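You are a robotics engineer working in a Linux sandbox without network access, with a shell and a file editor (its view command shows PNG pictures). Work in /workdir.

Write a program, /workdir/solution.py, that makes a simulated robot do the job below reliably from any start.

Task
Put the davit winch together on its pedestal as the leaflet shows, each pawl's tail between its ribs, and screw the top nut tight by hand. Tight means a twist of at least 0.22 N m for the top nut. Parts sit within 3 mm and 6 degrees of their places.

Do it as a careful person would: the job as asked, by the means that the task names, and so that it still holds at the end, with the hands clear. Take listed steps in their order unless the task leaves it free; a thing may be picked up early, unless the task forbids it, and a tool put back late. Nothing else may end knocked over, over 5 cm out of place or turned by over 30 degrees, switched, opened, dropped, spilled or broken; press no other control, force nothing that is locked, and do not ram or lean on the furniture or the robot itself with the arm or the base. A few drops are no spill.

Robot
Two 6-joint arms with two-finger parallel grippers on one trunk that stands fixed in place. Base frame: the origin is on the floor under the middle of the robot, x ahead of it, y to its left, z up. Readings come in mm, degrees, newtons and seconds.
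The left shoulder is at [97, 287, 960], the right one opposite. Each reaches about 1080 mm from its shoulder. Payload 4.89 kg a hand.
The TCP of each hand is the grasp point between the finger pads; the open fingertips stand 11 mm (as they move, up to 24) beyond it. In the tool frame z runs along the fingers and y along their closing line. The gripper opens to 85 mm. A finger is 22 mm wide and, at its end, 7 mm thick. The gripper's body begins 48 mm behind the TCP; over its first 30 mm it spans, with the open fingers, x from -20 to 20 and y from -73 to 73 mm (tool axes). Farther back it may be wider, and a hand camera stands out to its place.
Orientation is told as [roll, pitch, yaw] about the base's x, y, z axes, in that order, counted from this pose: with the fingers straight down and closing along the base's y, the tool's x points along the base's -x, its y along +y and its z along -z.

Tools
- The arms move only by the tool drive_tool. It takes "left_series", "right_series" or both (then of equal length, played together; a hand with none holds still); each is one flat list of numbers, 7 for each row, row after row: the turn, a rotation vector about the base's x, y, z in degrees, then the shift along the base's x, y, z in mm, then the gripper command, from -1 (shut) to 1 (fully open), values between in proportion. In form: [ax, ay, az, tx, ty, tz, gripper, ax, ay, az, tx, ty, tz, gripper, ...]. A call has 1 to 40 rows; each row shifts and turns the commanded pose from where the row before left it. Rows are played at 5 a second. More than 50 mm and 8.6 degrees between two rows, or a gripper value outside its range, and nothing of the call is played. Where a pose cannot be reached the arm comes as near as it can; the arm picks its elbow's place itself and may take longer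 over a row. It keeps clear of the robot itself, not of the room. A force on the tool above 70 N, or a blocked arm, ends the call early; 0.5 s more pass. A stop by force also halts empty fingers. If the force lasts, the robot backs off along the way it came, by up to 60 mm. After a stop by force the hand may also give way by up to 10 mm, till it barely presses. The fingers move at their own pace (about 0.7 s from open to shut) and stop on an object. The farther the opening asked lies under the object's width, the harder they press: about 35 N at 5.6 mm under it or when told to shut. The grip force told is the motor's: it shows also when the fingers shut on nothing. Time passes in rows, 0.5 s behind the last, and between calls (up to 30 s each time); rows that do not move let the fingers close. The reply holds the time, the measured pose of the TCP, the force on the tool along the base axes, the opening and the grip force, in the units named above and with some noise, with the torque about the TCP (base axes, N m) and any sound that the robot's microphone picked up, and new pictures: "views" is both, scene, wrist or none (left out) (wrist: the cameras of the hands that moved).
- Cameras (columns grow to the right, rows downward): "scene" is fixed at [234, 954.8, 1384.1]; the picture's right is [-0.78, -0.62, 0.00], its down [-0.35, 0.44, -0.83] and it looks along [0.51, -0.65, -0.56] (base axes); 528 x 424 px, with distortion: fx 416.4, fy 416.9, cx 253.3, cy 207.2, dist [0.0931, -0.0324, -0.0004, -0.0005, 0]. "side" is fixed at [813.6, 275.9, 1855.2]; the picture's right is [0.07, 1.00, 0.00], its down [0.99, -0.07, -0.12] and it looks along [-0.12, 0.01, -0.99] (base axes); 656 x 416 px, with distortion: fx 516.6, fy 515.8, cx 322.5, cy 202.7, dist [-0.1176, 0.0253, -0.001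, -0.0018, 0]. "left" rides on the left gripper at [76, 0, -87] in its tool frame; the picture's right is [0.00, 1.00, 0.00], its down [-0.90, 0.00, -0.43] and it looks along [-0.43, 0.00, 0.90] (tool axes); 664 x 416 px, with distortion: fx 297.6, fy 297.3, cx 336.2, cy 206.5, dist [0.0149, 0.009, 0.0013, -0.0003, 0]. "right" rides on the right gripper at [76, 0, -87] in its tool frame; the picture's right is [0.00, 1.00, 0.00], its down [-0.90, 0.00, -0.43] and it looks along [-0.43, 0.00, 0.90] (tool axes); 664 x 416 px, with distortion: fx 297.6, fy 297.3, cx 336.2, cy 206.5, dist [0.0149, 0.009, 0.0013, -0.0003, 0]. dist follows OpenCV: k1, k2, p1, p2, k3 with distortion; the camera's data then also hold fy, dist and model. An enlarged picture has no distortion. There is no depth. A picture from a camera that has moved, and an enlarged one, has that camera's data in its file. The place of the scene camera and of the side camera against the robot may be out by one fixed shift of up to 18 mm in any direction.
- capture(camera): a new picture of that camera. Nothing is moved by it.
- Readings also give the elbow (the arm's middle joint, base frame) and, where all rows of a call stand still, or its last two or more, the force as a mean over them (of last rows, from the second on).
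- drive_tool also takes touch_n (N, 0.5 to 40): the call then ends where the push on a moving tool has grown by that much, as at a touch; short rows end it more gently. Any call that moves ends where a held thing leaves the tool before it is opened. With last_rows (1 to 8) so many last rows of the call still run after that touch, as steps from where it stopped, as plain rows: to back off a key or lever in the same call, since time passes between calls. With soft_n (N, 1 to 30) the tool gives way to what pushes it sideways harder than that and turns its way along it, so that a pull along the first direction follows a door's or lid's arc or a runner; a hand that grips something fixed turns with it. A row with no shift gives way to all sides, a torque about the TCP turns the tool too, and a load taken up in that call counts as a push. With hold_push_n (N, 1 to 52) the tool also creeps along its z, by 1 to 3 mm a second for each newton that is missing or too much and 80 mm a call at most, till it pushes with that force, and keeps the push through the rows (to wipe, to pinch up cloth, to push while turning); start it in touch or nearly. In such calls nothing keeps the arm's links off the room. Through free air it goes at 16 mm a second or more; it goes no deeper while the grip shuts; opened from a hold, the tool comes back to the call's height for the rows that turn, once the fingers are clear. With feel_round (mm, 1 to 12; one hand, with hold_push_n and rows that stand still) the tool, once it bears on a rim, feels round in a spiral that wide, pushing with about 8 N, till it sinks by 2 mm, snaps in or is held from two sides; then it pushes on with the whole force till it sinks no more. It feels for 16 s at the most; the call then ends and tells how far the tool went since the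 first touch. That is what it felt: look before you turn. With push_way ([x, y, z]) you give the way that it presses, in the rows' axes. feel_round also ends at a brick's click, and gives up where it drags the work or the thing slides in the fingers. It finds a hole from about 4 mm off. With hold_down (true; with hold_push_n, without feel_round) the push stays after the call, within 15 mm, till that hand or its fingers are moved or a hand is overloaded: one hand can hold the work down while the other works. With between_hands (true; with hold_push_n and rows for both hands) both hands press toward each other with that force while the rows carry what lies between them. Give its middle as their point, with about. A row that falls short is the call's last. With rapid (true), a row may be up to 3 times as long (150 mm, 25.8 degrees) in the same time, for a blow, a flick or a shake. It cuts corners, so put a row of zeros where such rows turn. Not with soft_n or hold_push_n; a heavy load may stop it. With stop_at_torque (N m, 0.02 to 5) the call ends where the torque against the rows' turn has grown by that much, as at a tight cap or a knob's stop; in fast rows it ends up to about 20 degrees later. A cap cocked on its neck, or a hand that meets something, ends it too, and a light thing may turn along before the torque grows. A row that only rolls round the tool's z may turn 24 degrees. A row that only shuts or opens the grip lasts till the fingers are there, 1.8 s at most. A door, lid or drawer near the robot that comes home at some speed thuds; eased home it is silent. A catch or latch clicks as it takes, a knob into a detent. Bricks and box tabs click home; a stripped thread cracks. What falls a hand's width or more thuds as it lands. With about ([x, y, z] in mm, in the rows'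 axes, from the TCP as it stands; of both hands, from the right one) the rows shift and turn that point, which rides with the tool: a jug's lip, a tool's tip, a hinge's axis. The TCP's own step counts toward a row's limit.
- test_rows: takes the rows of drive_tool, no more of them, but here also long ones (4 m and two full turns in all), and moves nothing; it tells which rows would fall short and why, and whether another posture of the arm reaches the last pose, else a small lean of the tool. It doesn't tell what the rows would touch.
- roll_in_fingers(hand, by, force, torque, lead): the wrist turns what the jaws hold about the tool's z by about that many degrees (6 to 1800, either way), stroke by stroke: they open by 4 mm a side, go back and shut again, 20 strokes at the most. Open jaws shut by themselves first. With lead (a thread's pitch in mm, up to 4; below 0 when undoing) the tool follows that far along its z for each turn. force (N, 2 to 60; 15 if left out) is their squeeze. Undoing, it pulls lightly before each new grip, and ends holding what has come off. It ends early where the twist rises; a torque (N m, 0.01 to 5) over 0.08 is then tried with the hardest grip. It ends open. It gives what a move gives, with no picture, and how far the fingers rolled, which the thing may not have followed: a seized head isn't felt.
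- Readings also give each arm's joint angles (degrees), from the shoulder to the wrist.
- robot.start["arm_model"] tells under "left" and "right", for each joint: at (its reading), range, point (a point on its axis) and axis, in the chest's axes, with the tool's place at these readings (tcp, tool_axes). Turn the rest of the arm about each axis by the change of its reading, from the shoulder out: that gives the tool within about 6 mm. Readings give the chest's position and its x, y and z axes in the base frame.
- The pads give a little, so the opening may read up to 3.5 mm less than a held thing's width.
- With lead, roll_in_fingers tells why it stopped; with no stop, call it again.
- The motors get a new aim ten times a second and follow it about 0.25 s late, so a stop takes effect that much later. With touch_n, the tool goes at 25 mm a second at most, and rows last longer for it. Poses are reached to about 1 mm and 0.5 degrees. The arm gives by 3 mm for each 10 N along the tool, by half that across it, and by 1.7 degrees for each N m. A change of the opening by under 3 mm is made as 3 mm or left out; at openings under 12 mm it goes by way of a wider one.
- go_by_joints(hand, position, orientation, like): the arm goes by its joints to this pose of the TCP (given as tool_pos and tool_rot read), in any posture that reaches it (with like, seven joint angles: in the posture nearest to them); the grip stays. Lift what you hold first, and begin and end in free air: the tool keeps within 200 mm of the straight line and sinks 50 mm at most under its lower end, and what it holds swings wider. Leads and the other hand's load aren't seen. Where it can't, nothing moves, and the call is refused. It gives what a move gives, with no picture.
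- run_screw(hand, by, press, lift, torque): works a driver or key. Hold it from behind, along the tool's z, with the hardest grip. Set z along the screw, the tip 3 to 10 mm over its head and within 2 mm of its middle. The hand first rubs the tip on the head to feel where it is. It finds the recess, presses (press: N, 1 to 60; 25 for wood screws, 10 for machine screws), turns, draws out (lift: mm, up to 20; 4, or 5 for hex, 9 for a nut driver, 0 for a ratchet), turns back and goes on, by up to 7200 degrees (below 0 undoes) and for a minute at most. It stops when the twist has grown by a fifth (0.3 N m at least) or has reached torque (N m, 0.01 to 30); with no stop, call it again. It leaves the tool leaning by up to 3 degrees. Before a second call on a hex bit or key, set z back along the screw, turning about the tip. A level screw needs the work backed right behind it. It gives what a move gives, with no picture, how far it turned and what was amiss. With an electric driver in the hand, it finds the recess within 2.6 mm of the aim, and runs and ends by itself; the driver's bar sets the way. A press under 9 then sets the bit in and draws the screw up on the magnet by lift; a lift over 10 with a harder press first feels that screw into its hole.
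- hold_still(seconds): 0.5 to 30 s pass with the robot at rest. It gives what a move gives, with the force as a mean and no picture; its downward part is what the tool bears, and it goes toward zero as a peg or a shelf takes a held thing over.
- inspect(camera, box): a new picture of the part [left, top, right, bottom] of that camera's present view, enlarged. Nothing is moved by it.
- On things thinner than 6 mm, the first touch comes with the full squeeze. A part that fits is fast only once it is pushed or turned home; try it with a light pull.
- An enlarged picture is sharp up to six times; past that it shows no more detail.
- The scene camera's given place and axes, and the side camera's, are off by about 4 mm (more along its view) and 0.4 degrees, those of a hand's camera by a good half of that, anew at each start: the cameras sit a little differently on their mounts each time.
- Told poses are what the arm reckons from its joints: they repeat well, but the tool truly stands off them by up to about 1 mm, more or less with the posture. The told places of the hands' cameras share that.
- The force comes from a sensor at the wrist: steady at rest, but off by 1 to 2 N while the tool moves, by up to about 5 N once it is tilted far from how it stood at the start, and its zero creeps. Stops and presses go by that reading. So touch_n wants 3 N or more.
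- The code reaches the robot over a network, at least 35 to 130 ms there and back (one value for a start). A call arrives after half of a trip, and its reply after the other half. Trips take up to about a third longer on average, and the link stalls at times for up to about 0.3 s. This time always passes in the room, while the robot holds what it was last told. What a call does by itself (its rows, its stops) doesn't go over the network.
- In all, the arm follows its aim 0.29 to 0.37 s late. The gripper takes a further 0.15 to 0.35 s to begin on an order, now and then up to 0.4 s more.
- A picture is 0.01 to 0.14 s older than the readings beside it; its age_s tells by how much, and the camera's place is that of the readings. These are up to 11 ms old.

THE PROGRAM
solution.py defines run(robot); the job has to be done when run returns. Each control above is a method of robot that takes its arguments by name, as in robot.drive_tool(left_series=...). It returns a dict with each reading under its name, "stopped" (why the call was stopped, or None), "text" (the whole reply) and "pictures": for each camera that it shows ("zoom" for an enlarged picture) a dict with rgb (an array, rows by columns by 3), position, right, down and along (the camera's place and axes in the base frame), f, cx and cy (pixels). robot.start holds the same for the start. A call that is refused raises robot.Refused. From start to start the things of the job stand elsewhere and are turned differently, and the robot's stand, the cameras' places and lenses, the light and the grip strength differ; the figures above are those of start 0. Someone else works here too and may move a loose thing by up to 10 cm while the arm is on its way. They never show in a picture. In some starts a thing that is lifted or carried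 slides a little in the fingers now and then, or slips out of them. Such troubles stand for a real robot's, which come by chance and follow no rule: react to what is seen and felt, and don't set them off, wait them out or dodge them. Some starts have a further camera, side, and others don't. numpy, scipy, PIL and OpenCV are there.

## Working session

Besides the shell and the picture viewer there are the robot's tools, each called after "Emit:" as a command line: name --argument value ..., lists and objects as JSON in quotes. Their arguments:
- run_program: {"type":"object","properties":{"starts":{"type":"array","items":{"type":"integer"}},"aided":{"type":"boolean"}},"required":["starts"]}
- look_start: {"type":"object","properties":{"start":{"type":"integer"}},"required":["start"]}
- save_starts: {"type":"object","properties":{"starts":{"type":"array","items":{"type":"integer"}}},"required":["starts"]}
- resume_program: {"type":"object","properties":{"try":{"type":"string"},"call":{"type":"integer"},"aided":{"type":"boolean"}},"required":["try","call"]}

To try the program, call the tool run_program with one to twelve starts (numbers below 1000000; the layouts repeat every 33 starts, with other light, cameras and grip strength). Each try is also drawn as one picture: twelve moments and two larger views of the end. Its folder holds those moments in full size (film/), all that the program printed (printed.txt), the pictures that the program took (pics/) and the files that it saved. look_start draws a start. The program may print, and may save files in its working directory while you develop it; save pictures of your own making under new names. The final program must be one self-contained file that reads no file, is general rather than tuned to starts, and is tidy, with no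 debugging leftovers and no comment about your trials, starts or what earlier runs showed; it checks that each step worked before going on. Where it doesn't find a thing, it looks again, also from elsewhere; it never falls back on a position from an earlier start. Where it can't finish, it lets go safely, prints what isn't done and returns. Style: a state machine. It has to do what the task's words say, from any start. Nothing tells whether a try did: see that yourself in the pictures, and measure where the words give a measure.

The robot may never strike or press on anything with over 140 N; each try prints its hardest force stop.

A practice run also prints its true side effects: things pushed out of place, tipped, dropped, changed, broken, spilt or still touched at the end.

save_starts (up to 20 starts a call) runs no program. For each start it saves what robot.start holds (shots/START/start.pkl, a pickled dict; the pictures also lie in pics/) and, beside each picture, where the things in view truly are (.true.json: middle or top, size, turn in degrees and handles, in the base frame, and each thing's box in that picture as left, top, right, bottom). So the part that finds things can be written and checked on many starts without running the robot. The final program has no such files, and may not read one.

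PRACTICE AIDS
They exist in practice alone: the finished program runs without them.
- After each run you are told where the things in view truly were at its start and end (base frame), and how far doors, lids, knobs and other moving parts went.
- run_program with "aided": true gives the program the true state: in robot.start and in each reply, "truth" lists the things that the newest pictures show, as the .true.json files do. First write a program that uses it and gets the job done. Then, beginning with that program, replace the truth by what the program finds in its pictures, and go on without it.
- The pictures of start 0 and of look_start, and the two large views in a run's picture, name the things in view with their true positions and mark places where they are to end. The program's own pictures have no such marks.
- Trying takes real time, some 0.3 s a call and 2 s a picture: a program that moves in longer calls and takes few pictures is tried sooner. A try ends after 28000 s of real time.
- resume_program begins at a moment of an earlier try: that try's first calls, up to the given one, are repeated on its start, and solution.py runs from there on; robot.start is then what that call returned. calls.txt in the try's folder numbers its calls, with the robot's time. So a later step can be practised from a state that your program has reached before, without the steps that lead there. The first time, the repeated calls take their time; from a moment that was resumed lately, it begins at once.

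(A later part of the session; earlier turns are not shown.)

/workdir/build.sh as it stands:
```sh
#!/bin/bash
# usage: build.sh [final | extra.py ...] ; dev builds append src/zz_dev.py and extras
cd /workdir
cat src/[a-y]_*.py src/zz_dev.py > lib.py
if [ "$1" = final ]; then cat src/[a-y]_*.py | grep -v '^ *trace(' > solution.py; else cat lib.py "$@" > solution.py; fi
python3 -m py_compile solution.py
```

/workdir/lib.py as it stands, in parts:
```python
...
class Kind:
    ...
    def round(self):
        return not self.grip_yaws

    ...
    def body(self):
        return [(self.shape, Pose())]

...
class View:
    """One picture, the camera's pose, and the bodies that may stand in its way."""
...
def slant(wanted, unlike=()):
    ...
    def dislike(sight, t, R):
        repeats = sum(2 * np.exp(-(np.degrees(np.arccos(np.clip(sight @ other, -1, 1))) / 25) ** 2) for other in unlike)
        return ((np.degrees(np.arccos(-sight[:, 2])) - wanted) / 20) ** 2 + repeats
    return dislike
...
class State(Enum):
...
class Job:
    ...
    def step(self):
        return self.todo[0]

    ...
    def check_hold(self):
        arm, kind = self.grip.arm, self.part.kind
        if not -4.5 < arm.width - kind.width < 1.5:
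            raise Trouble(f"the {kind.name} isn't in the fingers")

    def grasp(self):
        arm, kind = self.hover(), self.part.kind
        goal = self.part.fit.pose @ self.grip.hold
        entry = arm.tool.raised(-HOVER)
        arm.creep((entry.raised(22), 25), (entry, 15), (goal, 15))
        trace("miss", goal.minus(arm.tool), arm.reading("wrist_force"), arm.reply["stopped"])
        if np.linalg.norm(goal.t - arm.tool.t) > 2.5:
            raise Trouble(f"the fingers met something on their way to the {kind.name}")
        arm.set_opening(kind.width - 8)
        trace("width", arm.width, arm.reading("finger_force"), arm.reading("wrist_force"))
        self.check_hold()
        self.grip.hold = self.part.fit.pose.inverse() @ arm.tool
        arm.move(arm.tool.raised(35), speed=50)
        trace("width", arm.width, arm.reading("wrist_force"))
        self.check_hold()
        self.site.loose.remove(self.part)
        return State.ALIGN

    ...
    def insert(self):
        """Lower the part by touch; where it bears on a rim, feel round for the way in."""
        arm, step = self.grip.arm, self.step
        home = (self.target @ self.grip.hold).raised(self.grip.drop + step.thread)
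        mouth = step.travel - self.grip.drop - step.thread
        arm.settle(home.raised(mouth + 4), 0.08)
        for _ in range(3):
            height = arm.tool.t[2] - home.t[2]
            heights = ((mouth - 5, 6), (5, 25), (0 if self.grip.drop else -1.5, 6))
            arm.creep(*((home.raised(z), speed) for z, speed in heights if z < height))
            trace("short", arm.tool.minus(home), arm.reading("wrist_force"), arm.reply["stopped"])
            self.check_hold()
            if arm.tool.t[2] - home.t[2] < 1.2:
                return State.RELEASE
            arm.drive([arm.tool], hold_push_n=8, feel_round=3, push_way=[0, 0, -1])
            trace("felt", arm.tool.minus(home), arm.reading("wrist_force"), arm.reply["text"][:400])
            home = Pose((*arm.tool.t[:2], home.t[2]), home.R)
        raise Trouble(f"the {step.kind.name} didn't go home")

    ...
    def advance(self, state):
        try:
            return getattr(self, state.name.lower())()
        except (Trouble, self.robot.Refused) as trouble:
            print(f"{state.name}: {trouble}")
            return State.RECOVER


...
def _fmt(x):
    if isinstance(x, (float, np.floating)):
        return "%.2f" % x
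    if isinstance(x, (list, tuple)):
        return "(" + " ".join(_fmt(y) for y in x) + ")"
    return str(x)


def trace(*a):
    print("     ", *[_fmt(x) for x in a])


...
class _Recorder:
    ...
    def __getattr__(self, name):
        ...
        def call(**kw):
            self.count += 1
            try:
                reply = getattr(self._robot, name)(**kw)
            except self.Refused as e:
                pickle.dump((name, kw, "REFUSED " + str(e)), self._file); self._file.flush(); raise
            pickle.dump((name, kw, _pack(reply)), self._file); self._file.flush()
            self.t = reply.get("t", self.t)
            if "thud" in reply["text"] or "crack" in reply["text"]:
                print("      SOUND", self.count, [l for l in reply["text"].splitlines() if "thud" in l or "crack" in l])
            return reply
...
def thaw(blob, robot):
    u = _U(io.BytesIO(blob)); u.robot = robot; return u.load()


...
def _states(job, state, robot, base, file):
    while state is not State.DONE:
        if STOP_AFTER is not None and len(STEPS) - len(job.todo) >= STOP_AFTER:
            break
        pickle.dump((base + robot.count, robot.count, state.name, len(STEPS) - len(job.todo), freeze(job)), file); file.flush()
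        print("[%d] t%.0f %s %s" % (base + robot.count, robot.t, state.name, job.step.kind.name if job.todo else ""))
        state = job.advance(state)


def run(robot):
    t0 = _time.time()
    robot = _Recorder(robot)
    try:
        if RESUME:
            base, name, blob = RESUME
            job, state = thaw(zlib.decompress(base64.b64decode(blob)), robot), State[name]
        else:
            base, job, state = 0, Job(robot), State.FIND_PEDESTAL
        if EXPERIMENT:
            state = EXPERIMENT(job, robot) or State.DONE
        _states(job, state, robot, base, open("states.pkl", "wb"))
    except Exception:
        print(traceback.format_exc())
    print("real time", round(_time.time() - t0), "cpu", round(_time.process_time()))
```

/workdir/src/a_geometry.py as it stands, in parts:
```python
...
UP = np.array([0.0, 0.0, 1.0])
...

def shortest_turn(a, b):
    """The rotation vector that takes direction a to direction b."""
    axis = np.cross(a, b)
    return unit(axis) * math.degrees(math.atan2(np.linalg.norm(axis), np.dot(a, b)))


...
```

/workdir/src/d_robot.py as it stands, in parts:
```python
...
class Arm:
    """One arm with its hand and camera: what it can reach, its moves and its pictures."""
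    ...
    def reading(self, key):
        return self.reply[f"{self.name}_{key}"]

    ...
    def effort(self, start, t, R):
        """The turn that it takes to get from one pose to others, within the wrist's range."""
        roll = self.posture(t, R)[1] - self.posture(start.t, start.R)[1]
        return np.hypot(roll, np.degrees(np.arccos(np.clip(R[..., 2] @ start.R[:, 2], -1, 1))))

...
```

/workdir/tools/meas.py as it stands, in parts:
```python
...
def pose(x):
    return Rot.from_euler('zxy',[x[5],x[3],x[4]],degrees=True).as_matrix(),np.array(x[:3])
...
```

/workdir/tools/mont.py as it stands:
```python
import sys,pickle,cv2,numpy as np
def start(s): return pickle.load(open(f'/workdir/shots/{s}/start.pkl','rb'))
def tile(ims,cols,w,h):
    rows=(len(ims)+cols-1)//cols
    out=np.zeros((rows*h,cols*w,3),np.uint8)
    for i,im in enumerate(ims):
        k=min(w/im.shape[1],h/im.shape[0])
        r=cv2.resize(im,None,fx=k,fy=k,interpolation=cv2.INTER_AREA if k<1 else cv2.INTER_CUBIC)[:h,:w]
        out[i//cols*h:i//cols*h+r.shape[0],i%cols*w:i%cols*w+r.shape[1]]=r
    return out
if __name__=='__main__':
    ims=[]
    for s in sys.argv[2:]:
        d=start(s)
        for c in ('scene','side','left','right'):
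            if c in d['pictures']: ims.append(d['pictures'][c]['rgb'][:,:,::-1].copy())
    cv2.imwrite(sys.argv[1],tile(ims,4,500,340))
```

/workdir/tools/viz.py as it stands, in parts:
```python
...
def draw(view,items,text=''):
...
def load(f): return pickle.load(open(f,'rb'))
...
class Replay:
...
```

Emit:
run_program --starts '[0,1,2]'

```text
start 0: the program ran to its end; ended at 264 s after 122 calls; force stops 0; side effects: none; picture: runs/011_start0/film.png
truly, at the start (base frame, mm): winch pedestal middle [761.0, 248.0, 794.0], turned -90.0 degrees; gear bush middle [660.0, 105.0, 742.0], turned -90.0 degrees; winch gear middle [720.0, 105.0, 740.0], turned -90.0 degrees; winch pawl middle [660.0, -7.0, 740.0], turned -90.0 degrees; roller bearing middle [795.0, 100.0, 744.0], turned -90.0 degrees; thrust washer middle [873.0, 100.0, 743.0], turned -90.0 degrees; gear bush middle [660.0, 55.0, 742.0], turned -90.0 degrees; winch gear middle [720.0, 40.0, 740.0], turned -90.0 degrees; winch pawl middle [660.0, -77.0, 740.0], turned -90.0 degrees; roller bearing middle [795.0, 25.0, 744.0], turned -90.0 degrees; thrust washer middle [873.0, 20.0, 743.0], turned -90.0 degrees; bearing spacer middle [725.0, -27.0, 742.0], turned -90.0 degrees; winch drum middle [926.0, 610.0, 777.0], turned 120.0 degrees; lower jaw middle [855.0, 430.0, 745.0], turned -90.0 degrees; stripper ring middle [662.0, 450.0, 740.0], turned -163.0 degrees; upper jaw middle [735.0, 578.0, 744.0], turned -118.0 degrees
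truly, at the end (base frame, mm): winch pedestal middle [761.0, 248.0, 794.0], turned -90.0 degrees; gear bush middle [761.0, 214.0, 755.0], turned 69.0 degrees; winch gear middle [720.0, 105.0, 740.0], turned -90.0 degrees; winch pawl middle [660.0, -7.0, 740.0], turned -90.0 degrees; roller bearing middle [795.0, 100.0, 744.0], turned -90.0 degrees; thrust washer middle [873.0, 100.0, 743.0], turned -90.0 degrees; gear bush middle [762.0, 282.0, 755.0], turned 114.0 degrees; winch gear middle [720.0, 40.0, 740.0], turned -90.0 degrees; winch pawl middle [660.0, -77.0, 740.0], turned -90.0 degrees; roller bearing middle [795.0, 25.0, 744.0], turned -90.0 degrees; thrust washer middle [873.0, 20.0, 743.0], turned -90.0 degrees; bearing spacer middle [725.0, -27.0, 742.0], turned -90.0 degrees; winch drum middle [926.0, 610.0, 777.0], turned 120.0 degrees; lower jaw middle [855.0, 430.0, 745.0], turned -90.0 degrees; stripper ring middle [662.0, 450.0, 740.0], turned -163.0 degrees; upper jaw middle [735.0, 578.0, 744.0], turned -118.0 degrees
0.04] (-0.40 -0.30 -0.40) None
      width 13.90 22.50 (-0.40 -0.20 -0.10)
      width 13.90 (-0.40 -0.30 -1.30)
[93] t207 ALIGN bush
      held 0.81 [ 0.48  0.04 -0.33 -0.07 -0.08 -0.03] [0.04 0.06 0.2  0.12 0.15 3.  ]
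      pedestal 0.88 [ 0.26 -0.21  0.4  -0.05  0.05 -0.03]
      seat [ 0.28 -0.18  0.43 -0.   -0.   -0.03]
[99] t219 INSERT bush
      short [0.12 0.11 1.58 0.09 0.06 0.37] (-0.40 -0.90 0.70) stopped in row 16 (left hand): the force on the tool changed by as much as was asked; the commanded pose now lies on the row's line, as far along as the tool got
      felt [-0.88  0.61  1.38 -0.11 -0.7   0.9 ] (0.50 -0.30 0.10) t: 233.3
left_tool_pos: [760.1, 210.3, 774.8]
left_tool_rot: [0.9, 19.7, -89.3]
left_wrist_force: [0.5, -0.3, 0.1]
left_mean force: [-1.23, -0.54, 7.39]
left_moment: [0.08, -0.1, -0.01]
left_gripper_width: 13.9
left_finger_force: 22.0
left_joint angles: [12.5, 49.6, 0.0, 75.6, 121.5, 109.4, -76.4]
left_elbow: [375.0, 343.0, 1234.9]
right_tool_pos: [420.8, -500.1, 1101.1]
right_tool_rot: [0.2, 0.0,
      short [ 0.2   0.    1.38 -0.01 -0.13  0.4 ] (0.10 -0.60 0.20) stopped in row 3 (left hand): the force on the tool changed by as much as was asked; the commanded pose now lies on the row's line, as far along as the tool got
      felt [ 0.3  -0.3   0.08 -0.   -0.88  2.03] (1.30 -0.50 0.00) t: 243.2
left_tool_pos: [760.4, 210.0, 773.5]
left_tool_rot: [1.1, 19.8, -88.1]
left_wrist_force: [1.3, -0.5, 0.0]
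left_mean force: [-0.5, -1.11, 7.34]
left_moment: [0.15, -0.05, 0.0]
left_gripper_width: 13.2
left_finger_force: 34.9
left_joint angles: [12.5, 49.9, 0.0, 75.2, 121.1, 109.5, -75.0]
left_elbow: [376.1, 343.0, 1234.0]
right_tool_pos: [420.7, -500.1, 1101.1]
right_tool_rot: [0.2, 0.0, -
      short [ 0.2   0.1   0.08 -0.01  0.15  0.1 ] (0.10 -0.40 2.10) None
[108] t244 RELEASE bush
[111] t249 VERIFY bush
      pedestal 0.75 [ 0.46 -0.2  -0.2  -0.01  0.09  0.02]
      sits 0.54 [-0.37  0.08  0.35 -0.48 -0.13 -2.22]
[113] t252 CHOOSE gear
[113] t252 INSPECT gear
      ((1.03 [-0.38 -0.77  0.6   0.27  0.07  1.31]) (1.00 [-0.37 -0.76  0.58  0.29  0.01  1.43]) (0.94 [-0.41 -0.71  0.48  0.27  0.37 -0.9 ]))
[115] t255 APPROACH gear
      left lean 30.00 cost 1.20 drop 0.00
      ((0.66 [ 1.23 -0.07  1.18 -1.26 -5.51  0.21] 8.01) (0.63 [ 0.94 -1.65  1.14 -8.68 -4.18  0.01] 14.31) (0.60 [ 1.69  0.34  1.59  0.7  -7.83 -0.65] 10.62))
APPROACH: two pictures of the gear disagree
[122] t264 RECOVER gear
[122] t264 FINISH gear
real time 337 cpu 22

start 1: the program ran to its end; ended at 250 s after 115 calls; force stops 0; side effects: none; picture: runs/011_start1/film.png
truly, at the start (base frame, mm): winch pedestal middle [748.0, 137.0, 794.0], turned -92.0 degrees; gear bush middle [660.0, 5.0, 742.0], turned -90.0 degrees; winch gear middle [720.0, 5.0, 740.0], turned -90.0 degrees; winch pawl middle [660.0, -107.0, 740.0], turned -90.0 degrees; roller bearing middle [795.0, 0.0, 744.0], turned -90.0 degrees; thrust washer middle [873.0, 0.0, 743.0], turned -90.0 degrees; gear bush middle [660.0, -45.0, 742.0], turned -90.0 degrees; winch gear middle [720.0, -60.0, 740.0], turned -90.0 degrees; winch pawl middle [660.0, -177.0, 740.0], turned -90.0 degrees; roller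 bearing middle [795.0, -75.0, 744.0], turned -90.0 degrees; thrust washer middle [873.0, -80.0, 743.0], turned -90.0 degrees; bearing spacer middle [725.0, -127.0, 742.0], turned -90.0 degrees; winch drum middle [910.0, 489.0, 779.0], turned -14.0 degrees; lower jaw middle [855.0, 330.0, 745.0], turned -90.0 degrees; stripper ring middle [639.0, 352.0, 739.0], turned -66.0 degrees; upper jaw middle [674.0, 473.0, 743.0], turned -121.0 degrees
truly, at the end (base frame, mm): winch pedestal middle [748.0, 137.0, 794.0], turned -92.0 degrees; gear bush middle [750.0, 171.0, 755.0], turned 63.0 degrees; winch gear middle [720.0, 5.0, 740.0], turned -90.0 degrees; winch pawl middle [660.0, -107.0, 740.0], turned -90.0 degrees; roller bearing middle [795.0, 0.0, 744.0], turned -90.0 degrees; thrust washer middle [873.0, 0.0, 743.0], turned -90.0 degrees; gear bush middle [746.0, 103.0, 755.0], turned -99.0 degrees; winch gear middle [720.0, -60.0, 740.0], turned -90.0 degrees; winch pawl middle [660.0, -177.0, 740.0], turned -90.0 degrees; roller bearing middle [795.0, -75.0, 744.0], turned -90.0 degrees; thrust washer middle [873.0, -80.0, 743.0], turned -90.0 degrees; bearing spacer middle [725.0, -127.0, 742.0], turned -90.0 degrees; winch drum middle [910.0, 489.0, 779.0], turned -14.0 degrees; lower jaw middle [855.0, 330.0, 745.0], turned -90.0 degrees; stripper ring middle [639.0, 352.0, 739.0], turned -66.0 degrees; upper jaw middle [674.0, 473.0, 743.0], turned -121.0 degrees

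[73] t169 INSPECT bush
      ((0.82 [-0.25  0.83  0.51 -0.1   0.02  4.63]) (0.80 [-0.32  1.13  1.19 -0.08 -0.02 -2.54]) (0.80 [-0.32  1.13  1.19 -0.08 -0.02 -2.54]))
[76] t180 APPROACH bush
      left lean 20.00 cost 0.75 drop 0.00
      ((0.93 [ 0.48 -0.34  0.53 -0.04 -0.06  2.57] 1.45) (0.93 [ 0.49 -0.39  0.28  0.   -0.08  1.04] 1.55) (0.93 [ 0.48 -0.36  0.41  0.   -0.05  1.82] 1.60))
      at [-109.57 -200.59    8.55] tilt 0.03
[84] t198 GRASP bush
      left lean 20.00 cost 0.69 drop 0.00
      miss [ 0.44  0.61  0.26 -0.    0.12  0.41] (0.10 -0.30 0.40) None
      width 13.90 25.00 (0.10 -0.20 0.30)
      width 13.90 (0.70 0.40 -0.20)
[91] t210 ALIGN bush
      held 0.87 [ 1.2  -0.49 -1.81 -0.07 -0.01 -0.02] [0.04 0.06 0.19 0.1  0.14 3.  ]
      pedestal 0.93 [ 0.02  0.02  0.85  0.05 -0.03  0.03]
      seat [ 0.02 -0.01  0.82 -0.   -0.    0.03]
[97] t218 INSERT bush
      short [ 0.3   0.08  1.61 -0.02 -0.33 -0.1 ] (-0.50 0.10 0.90) stopped in row 16 (left hand): the force on the tool changed by as much as was asked; the commanded pose now lies on the row's line, as far along as the tool got
      felt [-1.    0.28  1.21 -0.25 -1.36  0.63] (2.00 -0.50 0.40) t: 228.3
left_tool_pos: [745.7, 98.6, 774.0]
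left_tool_rot: [1.6, 19.8, -91.1]
left_wrist_force: [2.0, -0.5, 0.4]
left_mean force: [-0.35, 0.11, 7.64]
left_moment: [0.01, 0.12, 0.0]
left_gripper_width: 13.9
left_finger_force: 25.3
left_joint angles: [21.0, 53.4, 0.0, 67.6, 115.6, 109.1, -69.5]
left_elbow: [375.8, 291.1, 1213.1]
right_tool_pos: [419.5, -499.8, 1100.4]
right_tool_rot: [0.0, 0.0, 0.1
      short [ 0.3  -0.1   1.11 -0.02 -0.33  0.2 ] (0.70 0.10 1.00) stopped in row 3 (left hand): the force on the tool changed by as much as was asked; the commanded pose now lies on the row's line, as far along as the tool got
[101] t230 RELEASE bush
[104] t234 VERIFY bush
      pedestal 0.82 [-0.08  0.17  0.34  0.07  0.07  0.19]
      sits 0.65 [-0.42  0.09  0.48 -0.21  0.04  2.45]
[106] t237 CHOOSE gear
[106] t237 INSPECT gear
      ((0.92 [-0.16 -0.51  1.89 -0.31  0.12 -3.64]) (0.91 [-0.13 -0.45  1.71 -0.28  0.25  1.07]) (0.84 [-0.13 -0.5   1.87 -0.27 -0.02 -4.5 ]))
[108] t241 APPROACH gear
      left lean 30.00 cost 1.25 drop 0.00
      ((0.62 [ 0.63 -1.55  0.18 -9.48  1.27  0.17] 11.64) (0.60 [-1.21  2.4  -1.42  8.18  8.63  0.97] 13.47) (0.45 [-1.09  4.32  0.95 14.87  9.31 -2.46] 19.46))
APPROACH: two pictures of the gear disagree
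[115] t250 RECOVER gear
[115] t250 FINISH gear
real time 306 cpu 23

start 2: the program ran to its end; ended at 143 s after 55 calls; force stops 0; side effects: none; picture: runs/011_start2/film.png
truly, at the start (base frame, mm): winch pedestal middle [795.0, 203.0, 794.0], turned -82.0 degrees; gear bush middle [710.0, 55.0, 742.0], turned -90.0 degrees; winch gear middle [770.0, 55.0, 740.0], turned -90.0 degrees; winch pawl middle [710.0, -57.0, 740.0], turned -90.0 degrees; roller bearing middle [845.0, 50.0, 744.0], turned -90.0 degrees; thrust washer middle [923.0, 50.0, 743.0], turned -90.0 degrees; gear bush middle [716.0, 84.0, 742.0], turned -123.0 degrees; winch gear middle [676.0, -2.0, 739.0], turned -113.0 degrees; winch pawl middle [692.0, -118.0, 740.0], turned -4.0 degrees; roller bearing middle [845.0, -25.0, 744.0], turned -90.0 degrees; thrust washer middle [923.0, -30.0, 743.0], turned -90.0 degrees; bearing spacer middle [775.0, -77.0, 742.0], turned -90.0 degrees; winch drum middle [933.0, 556.0, 779.0], turned -36.0 degrees; lower jaw middle [905.0, 380.0, 745.0], turned -90.0 degrees; stripper ring middle [679.0, 422.0, 736.0], turned 12.0 degrees; upper jaw middle [754.0, 544.0, 744.0], turned 138.0 degrees
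truly, at the end (base frame, mm): winch pedestal middle [795.0, 203.0, 794.0], turned -82.0 degrees; gear bush middle [710.0, 55.0, 742.0], turned -90.0 degrees; winch gear middle [770.0, 55.0, 740.0], turned -90.0 degrees; winch pawl middle [710.0, -57.0, 740.0], turned -90.0 degrees; roller bearing middle [845.0, 50.0, 744.0], turned -90.0 degrees; thrust washer middle [923.0, 50.0, 743.0], turned -90.0 degrees; gear bush middle [801.0, 97.0, 731.0], turned 133.0 degrees; winch gear middle [676.0, -2.0, 739.0], turned -113.0 degrees; winch pawl middle [692.0, -118.0, 740.0], turned -4.0 degrees; roller bearing middle [845.0, -25.0, 744.0], turned -90.0 degrees; thrust washer middle [923.0, -30.0, 743.0], turned -90.0 degrees; bearing spacer middle [775.0, -77.0, 742.0], turned -90.0 degrees; winch drum middle [933.0, 556.0, 779.0], turned -36.0 degrees; lower jaw middle [905.0, 380.0, 745.0], turned -90.0 degrees; stripper ring middle [679.0, 422.0, 736.0], turned 12.0 degrees; upper jaw middle [754.0, 544.0, 744.0], turned 138.0 degrees
[0] t0 FIND_PEDESTAL bush
[3] t8 CALIBRATE bush
solution.py:1166: RuntimeWarning: invalid value encountered in arccos
  return ((np.degrees(np.arccos(-sight[:, 2])) - wanted) / 20) ** 2 + repeats
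      left (0.83 [ 0.86 -0.08  0.39 -0.1  -0.    0.1 ])
      left (0.83 [ 0.4   2.58 -0.31 -0.08  0.13  0.01])
      left (0.82 [-2.09  0.16 -0.04 -0.03 -0.15 -0.08])
      left (0.81 [-2.79  2.12  1.05  0.01  0.11  0.02])
      left (0.82 [-1.9   2.52 -0.81 -0.25 -0.06 -0.15])
      left [ 76.16   0.44 -86.66] [795.21 203.65 725.33] 8.36
      right (0.82 [-2.07  0.78 -1.38 -0.09  0.13 -0.01])
      right (0.85 [ 0.6  -2.9  -0.64 -0.19 -0.21 -0.13])
      right (0.81 [ 1.89  1.65 -0.45  0.24 -0.05 -0.22])
      right (0.84 [-0.34  2.22 -1.65  0.13  0.19  0.07])
      right (0.82 [ 2.82 -0.12 -0.42  0.1  -0.22 -0.21])
      right [ 76.23  -0.64 -88.26] [795.21 203.45 725.24] 8.26
[25] t70 SURVEY bush
      ((upper jaw [-66. 338.  16.] 0.96) (bush [-110. -150.    9.] 0.94) (washer [ 103. -155.   16.] 0.92) (bush [-104. -121.    9.] 0.92) (washer [ 103. -235.   16.] 0.92) (spacer [ -45. -282.    9.] 0.92) (lower jaw [ 85. 177.  16.] 0.83) (shaft [ -30. -350.   59.] 0.82) (drum [115. 353.  81.] 0.80) (feeder arm [  95. -334.   29.] 0.79) (stripper ring [-143.  216.   16.] 0.78) (top nut [-20. 153.   9.] 0.77) (bearing [  25. -230.    9.] 0.72) (bearing [  25. -155.    9.] 0.68) (pawl [-112. -253.    9.] 0.62) (gear [-140. -209.   12.] 0.60) (gear [ -50. -150.    9.] 0.59) (pawl [-135. -322.    9.] 0.57))
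[42] t104 CHOOSE bush
[42] t104 INSPECT bush
      ((0.85 [-0.6  -0.71  1.18 -0.03  0.02  2.08]) (0.85 [-0.18 -0.71  0.18 -0.02  0.17 -4.05]) (0.85 [-0.47 -0.72  0.86 -0.05  0.08 -4.18]))
[44] t118 APPROACH bush
      left lean 20.00 cost 1.05 drop 0.00
      ((0.94 [ 0.67  0.26  0.29  0.08 -0.06  0.29] 1.13) (0.94 [ 0.67  0.26  0.29  0.08 -0.06  0.29] 1.13) (0.73 [ -1.98  -2.77  -0.91 -10.1    8.87   0.12] 21.11))
      at [-104.18 -121.25    9.54] tilt 0.04
[47] t125 GRASP bush
      left lean 20.00 cost 0.92 drop 0.00
      miss [ 0.22  0.27  0.45 -0.11  0.03  0.  ] (0.60 1.10 0.50) None
      width 13.70 26.10 (0.60 1.00 0.50)
      width 13.70 (0.60 0.00 -1.30)
[54] t139 ALIGN bush
      SOUND 55 ['heard: thud']
ALIGN: the left arm was stopped: stopped in row 17 (left hand): the held thing left the tool; the commanded pose is now the measured one
[55] t143 RECOVER bush
[55] t143 FINISH bush
real time 173 cpu 18
```

```bash
cd /workdir && ls runs/011_start0 runs/011_start0/pics | head -60 && sed -n 1,60p runs/011_start0/printed.txt | cut -c1-220 && cat tools/tl.py
```

```text
runs/011_start0:
calls.txt
film
film.png
log.pkl
pics
printed.txt
solution.py
states.pkl

runs/011_start0/pics:
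000_left.json
000_left.png
000_right.json
000_right.png
000_scene.json
000_scene.png
000_side.json
000_side.png
004_zoom.json
004_zoom.png
007_zoom.json
007_zoom.png
009_zoom.json
009_zoom.png
012_zoom.json
012_zoom.png
014_zoom.json
014_zoom.png
017_zoom.json
017_zoom.png
022_zoom.json
022_zoom.png
024_zoom.json
024_zoom.png
027_zoom.json
027_zoom.png
029_zoom.json
029_zoom.png
032_zoom.json
032_zoom.png
034_zoom.json
034_zoom.png
037_zoom.json
037_zoom.png
041_zoom.json
041_zoom.png
043_zoom.json
043_zoom.png
046_zoom.json
046_zoom.png
048_zoom.json
048_zoom.png
051_zoom.json
051_zoom.png
053_zoom.json
053_zoom.png
056_zoom.json
056_zoom.png
064_zoom.json
[0] t0 FIND_PEDESTAL bush
[3] t8 CALIBRATE bush
solution.py:1166: RuntimeWarning: invalid value encountered in arccos
  return ((np.degrees(np.arccos(-sight[:, 2])) - wanted) / 20) ** 2 + repeats
      left (0.79 [ 0.05 -0.95 -1.1  -0.11  0.11 -0.11])
      left (0.77 [ 1.89 -5.28  2.39 -0.13  0.    0.01])
      left (0.77 [ 5.22  1.08  2.31  0.31 -0.29 -0.04])
      left (0.74 [ 6.54 -0.53 -0.22  0.45 -0.09 -0.08])
      left (0.77 [ 7.13 -1.8   2.16  0.05 -0.41 -0.  ])
      left [ 74.81  -1.68 -86.94] [760.94 248.02 724.86] -0.23
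      right (0.84 [-0.6  -0.1  -2.19 -0.51 -0.05  0.08])
      right (0.84 [ 2.14 -2.42 -1.27 -0.23 -0.43  0.14])
      right (0.79 [ 0.59  1.66 -2.    0.2   0.04  0.14])
      right (0.82 [ 3.03  1.7  -1.3   0.13 -0.23  0.12])
      right (0.84 [ 1.05 -0.   -2.25 -0.35  0.23 -0.01])
      right [ 75.6   -1.25 -90.66] [761.13 247.23 726.09] -0.39
[24] t68 SURVEY bush
      ((upper jaw [-35. 323.  16.] 0.95) (bush [-110. -203.    9.] 0.92) (washer [ 103. -155.   16.] 0.91) (spacer [ -45. -282.    9.] 0.91) (washer [ 102. -235.   16.] 0.91) (bush [-110. -150.    9.] 0.91) (lower jaw [ 
[41] t99 CHOOSE bush
[41] t99 INSPECT bush
      ((0.82 [-0.24  2.54 -0.32 11.82  0.52  4.86]) (0.82 [-0.59  1.94  1.   11.56  0.3   1.75]) (0.82 [-0.59  1.94  1.   11.56  0.3   1.75]))
[43] t114 APPROACH bush
      left lean 20.00 cost 0.90 drop 0.00
      ((0.90 [ 0.36  0.41  1.26  0.18  0.08 -0.04] 1.39) (0.90 [ 0.36  0.41  1.26  0.18  0.08 -0.04] 1.39) (0.90 [ 0.36  0.41  1.27  0.18  0.09 -0.07] 1.39))
      at [-109.71 -200.03    9.02] tilt 0.08
[50] t125 GRASP bush
      left lean 20.00 cost 0.84 drop 0.00
      miss [ 0.59 -0.26  0.53 -0.12 -0.24 -0.21] (-0.50 -0.90 -0.10) None
      width 13.70 27.50 (-0.70 -0.80 -0.30)
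      width 13.70 (-0.50 -1.00 -0.50)
[57] t138 ALIGN bush
      held 0.80 [ 0.66 -0.7  -0.97  0.02  0.12  0.01] [0.04 0.06 0.22 0.11 0.15 3.  ]
      pedestal 0.90 [-0.18 -0.07  0.69  0.    0.13 -0.05]
      seat [-0.06 -0.07  0.69  0.    0.   -0.05]
[63] t150 INSERT bush
      short [-0.06 -0.16  1.75 -0.25 -0.23 -0.3 ] (0.10 -0.60 0.80) stopped in row 16 (left hand): the force on the tool changed by as much as was asked; the commanded pose now lies on the row's line, as far along as the
      felt [-0.56 -0.56  1.45 -0.35 -0.7  -0.22] (1.60 -1.00 1.20) t: 164.7
left_tool_pos: [760.4, 285.1, 774.3]
left_tool_rot: [-0.9, 20.3, 89.3]
left_wrist_force: [1.6, -1.0, 1.2]
left_mean force: [-0.02, -1.5, 7.55]
left_moment: [0.07, -0.02, 0.0]
left_gripper_width: 13.2
left_finger_force: 25.6
left_joint angles: [-6.9, 43.9, 0.0, 88.0, 130.1, 69.8, 82.3]
left_elbow: [352.8, 448.0, 1266.2]
right_tool_pos: [420.8, -500.1, 1101.1]
right_tool_rot: [0.2, 0.0, -0.
      short [ 0.1  -0.1   1.55 -0.05 -0.32 -0.16] (0.10 -0.40 0.20) stopped in row 3 (left hand): the force on the tool changed by as much as was asked; the commanded pose now lies on the row's line, as far along as the 
      felt [ 1.1   0.2   1.05 -0.15 -0.04  0.53] (-1.30 -0.50 1.00) t: 172.1
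left_tool_pos: [761.5, 285.3, 773.9]
left_tool_rot: [-0.2, 20.1, 90.3]
left_wrist_force: [-1.3, -0.5, 1.0]
left_mean force: [0.8, 0.32, 7.46]
left_moment: [0.08, -0.02, -0.01]
left_gripper_width: 13.2
left_finger_force: 25.6
left_joint angles: [-6.8, 44.2, 0.0, 87.4, 129.3, 70.0, 83.2]
left_elbow: [355.0, 448.0, 1265.0]
right_tool_pos: [420.8, -500.1, 1101.2]
import sys,cv2,os
sys.path.insert(0,'/workdir/tools')
from mont import tile
# usage: tl.py out cols w h files...
ims=[]
for f in sys.argv[5:]:
    im=cv2.imread(f); cv2.putText(im,os.path.basename(f)[:-4],(4,18),0,0.6,(0,255,255),2); ims.append(im)
cv2.imwrite(sys.argv[1],tile(ims,int(sys.argv[2]),int(sys.argv[3]),int(sys.argv[4])))
```

View /workdir/runs/011_start2/film.png

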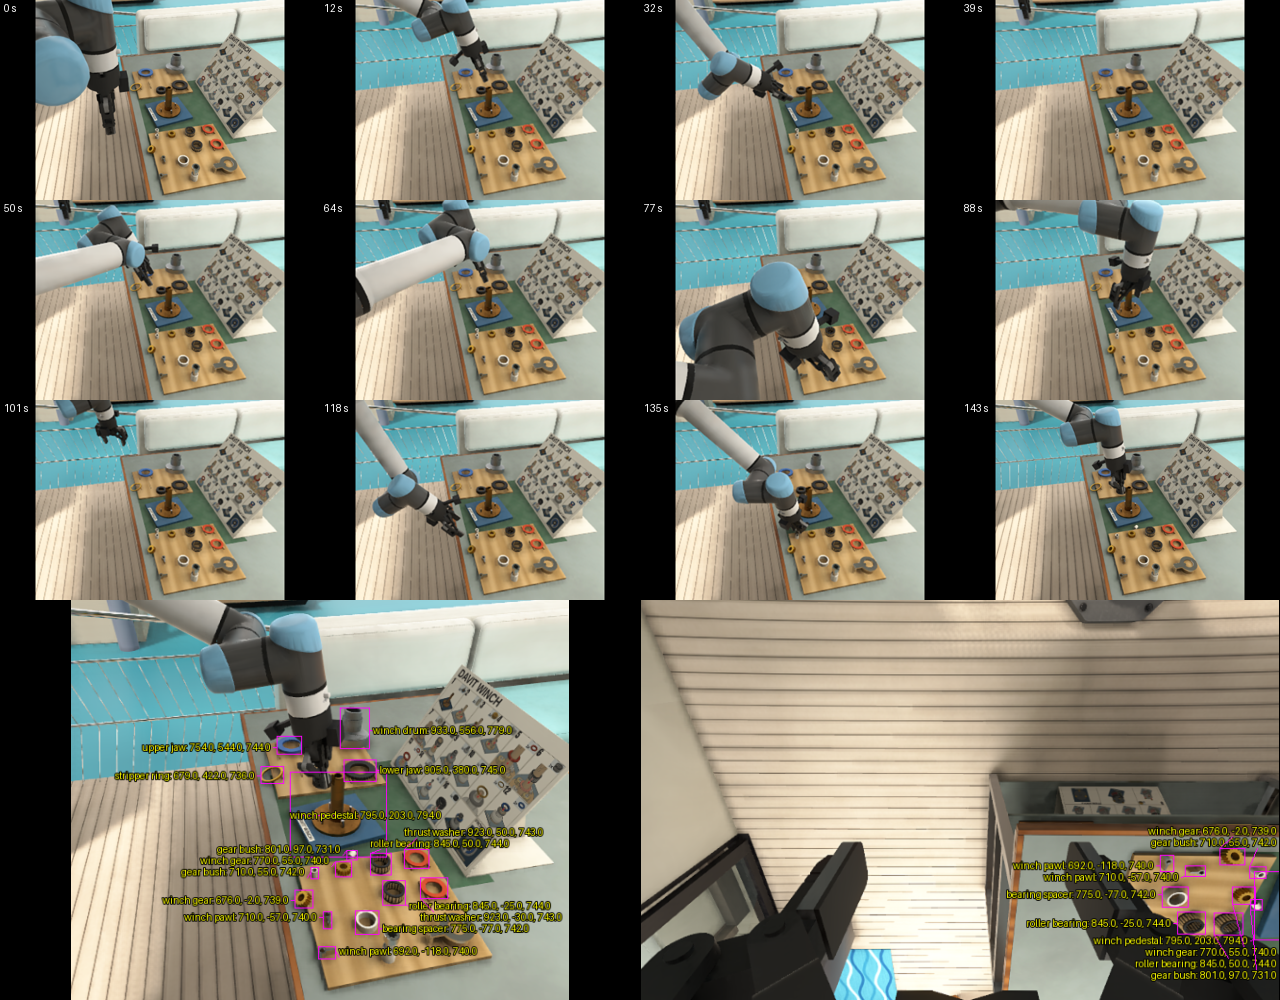

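```bash
cd /workdir && python3 - <<'EOF'
p='src/zz_dev.py'; s=open(p).read()
s=s.replace('''def trace(*a):
    print("     ", *[_fmt(x) for x in a])
''','''_out, _print = None, print


def trace(*a):
    _print("     ", *[_fmt(x) for x in a], file=_out, flush=True)


def print(*a):
    _print(*a)
    if _out:
        _print("!!", *a, file=_out, flush=True)
''')
s=s.replace('''        print("[%d] t%.0f %s %s" % (base + robot.count, robot.t, state.name, job.step.kind.name if job.todo else ""))''','''        _print("[%d] t%.0f %s %s" % (base + robot.count, robot.t, state.name, job.step.kind.name if job.todo else ""), file=_out, flush=True)''')
s=s.replace('''    t0 = _time.time()
    robot = _Recorder(robot)''','''    global _out
    t0, _out = _time.time(), open("trace.txt", "w")
    robot = _Recorder(robot)''')
s=s.replace('''                print("      SOUND"''','''                trace("SOUND"''')
open(p,'w').write(s)
p='src/f_plan.py'; s=open(p).read()
s=s.replace('''        repeats = sum(2 * np.exp(-(np.degrees(np.arccos(np.clip(sight @ other, -1, 1))) / 25) ** 2) for other in unlike)
        return ((np.degrees(np.arccos(-sight[:, 2])) - wanted) / 20) ** 2 + repeats''','''        repeats = sum(2 * np.exp(-(angle_between(sight, other) / 25) ** 2) for other in unlike)
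        return ((angle_between(sight, -UP) - wanted) / 20) ** 2 + repeats''')
open(p,'w').write(s)
p='src/a_geometry.py'; s=open(p).read()
s=s.replace('''def shortest_turn(a, b):''','''def angle_between(directions, other):
    return np.degrees(np.arccos(np.clip(directions @ other, -1, 1)))


def shortest_turn(a, b):''')
open(p,'w').write(s)
p='src/d_robot.py'; s=open(p).read()
s=s.replace("np.hypot(roll, np.degrees(np.arccos(np.clip(R[..., 2] @ start.R[:, 2], -1, 1))))","np.hypot(roll, angle_between(R[..., 2], start.R[:, 2]))")
open(p,'w').write(s)
p='src/g_job.py'; s=open(p).read()
s=s.replace(''', arm.reply["text"][:400])''',''', arm.reply["stopped"], arm.reply["text"].splitlines()[-1])''')
s=s.replace('''arm.reading("wrist_force"), arm.reply["stopped"])
            self.check_hold()''','''arm.reading("wrist_force"), str(arm.reply["stopped"])[:20])
            self.check_hold()''')
open(p,'w').write(s)
EOF
./build.sh
cat > tools/rp.py <<'EOF'
# usage: rp.py RUN CALL NSTATES [cols] : replay states from a call, draw the fits -> v/rp.png
from viz import *
import lib
def states(run):
    f=open(f'/workdir/runs/{run}/states.pkl','rb'); L=[]
    while True:
        try: L.append(pickle.load(f))
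        except Exception: return L
_logs={}
def job_at(run,call,name=None):
    e=[e for e in states(run) if e[0]==call and name in (None,e[2])][0]
    r=_logs.get(run) or Replay(run); _logs.clear(); _logs[run]=r; r.count=e[1]
    return thaw(e[4],r),State[e[2]],r
VIEWS=[]
_ph=Arm.photograph
def ph(s,*a,**k):
    v=_ph(s,*a,**k); v.items={}; v.call=s.robot.count; VIEWS.append(v); return v
Arm.photograph=ph
_refine,_fits=View.refine,View.fits
def key(body,prior): return (id(body[0][0]),tuple((prior.pose.t/12).round()))
def refine(s,body,start,prior,others=(),*a,**k):
    f=_refine(s,body,start,prior,others,*a,**k)
    if hasattr(s,'items'): s.items[key(body,prior)]=(body,f,others)
    return f
def fits(s,body,prior,reach,guesses=(),others=(),*a,**k):
    F=_fits(s,body,prior,reach,guesses,others,*a,**k)
    if hasattr(s,'items'): s.items[key(body,prior)]=(body,F[0],others)
    return F
View.refine,View.fits=refine,fits
def sheet(cols=2,out='/workdir/v/rp.png',plain=False):
    ims=[]
    for v in VIEWS:
        if plain: ims.append(draw(v,[],str(v.call)))
        ims.append(draw(v,[(b,f.pose,o) for b,f,o in v.items.values()],'%d '%v.call+' '.join('%.2f'%f.support for b,f,o in v.items.values())))
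    cv2.imwrite(out,tile(ims,cols,664,416))
if __name__=='__main__':
    job,st,r=job_at(sys.argv[1],int(sys.argv[2]))
    try:
        for _ in range(int(sys.argv[3])):
            print(r.count,st.name); st=job.advance(st)
            if st is State.DONE: break
    except Diverged as e: print('diverged',e)
    sheet(int(sys.argv[4]) if len(sys.argv)>4 else 2,plain=len(sys.argv)>5)
EOF
cd tools && python3 rp.py 011_start0 78 1 >/dev/null 2>&1; grep -n '^\[' ../runs/011_start0/printed.txt | tail -14; cd /workdir && python3 tools/tl.py v/a.png 3 664 416 $(ls runs/011_start0/pics/*zoom.png | tail -6)
```

```text
64:[75] t178 VERIFY bush
67:[77] t181 CHOOSE bush
68:[77] t181 INSPECT bush
70:[79] t184 APPROACH bush
74:[86] t194 GRASP bush
79:[93] t207 ALIGN bush
83:[99] t219 INSERT bush
111:[108] t244 RELEASE bush
112:[111] t249 VERIFY bush
115:[113] t252 CHOOSE gear
116:[113] t252 INSPECT gear
118:[115] t255 APPROACH gear
122:[122] t264 RECOVER gear
123:[122] t264 FINISH gear
```

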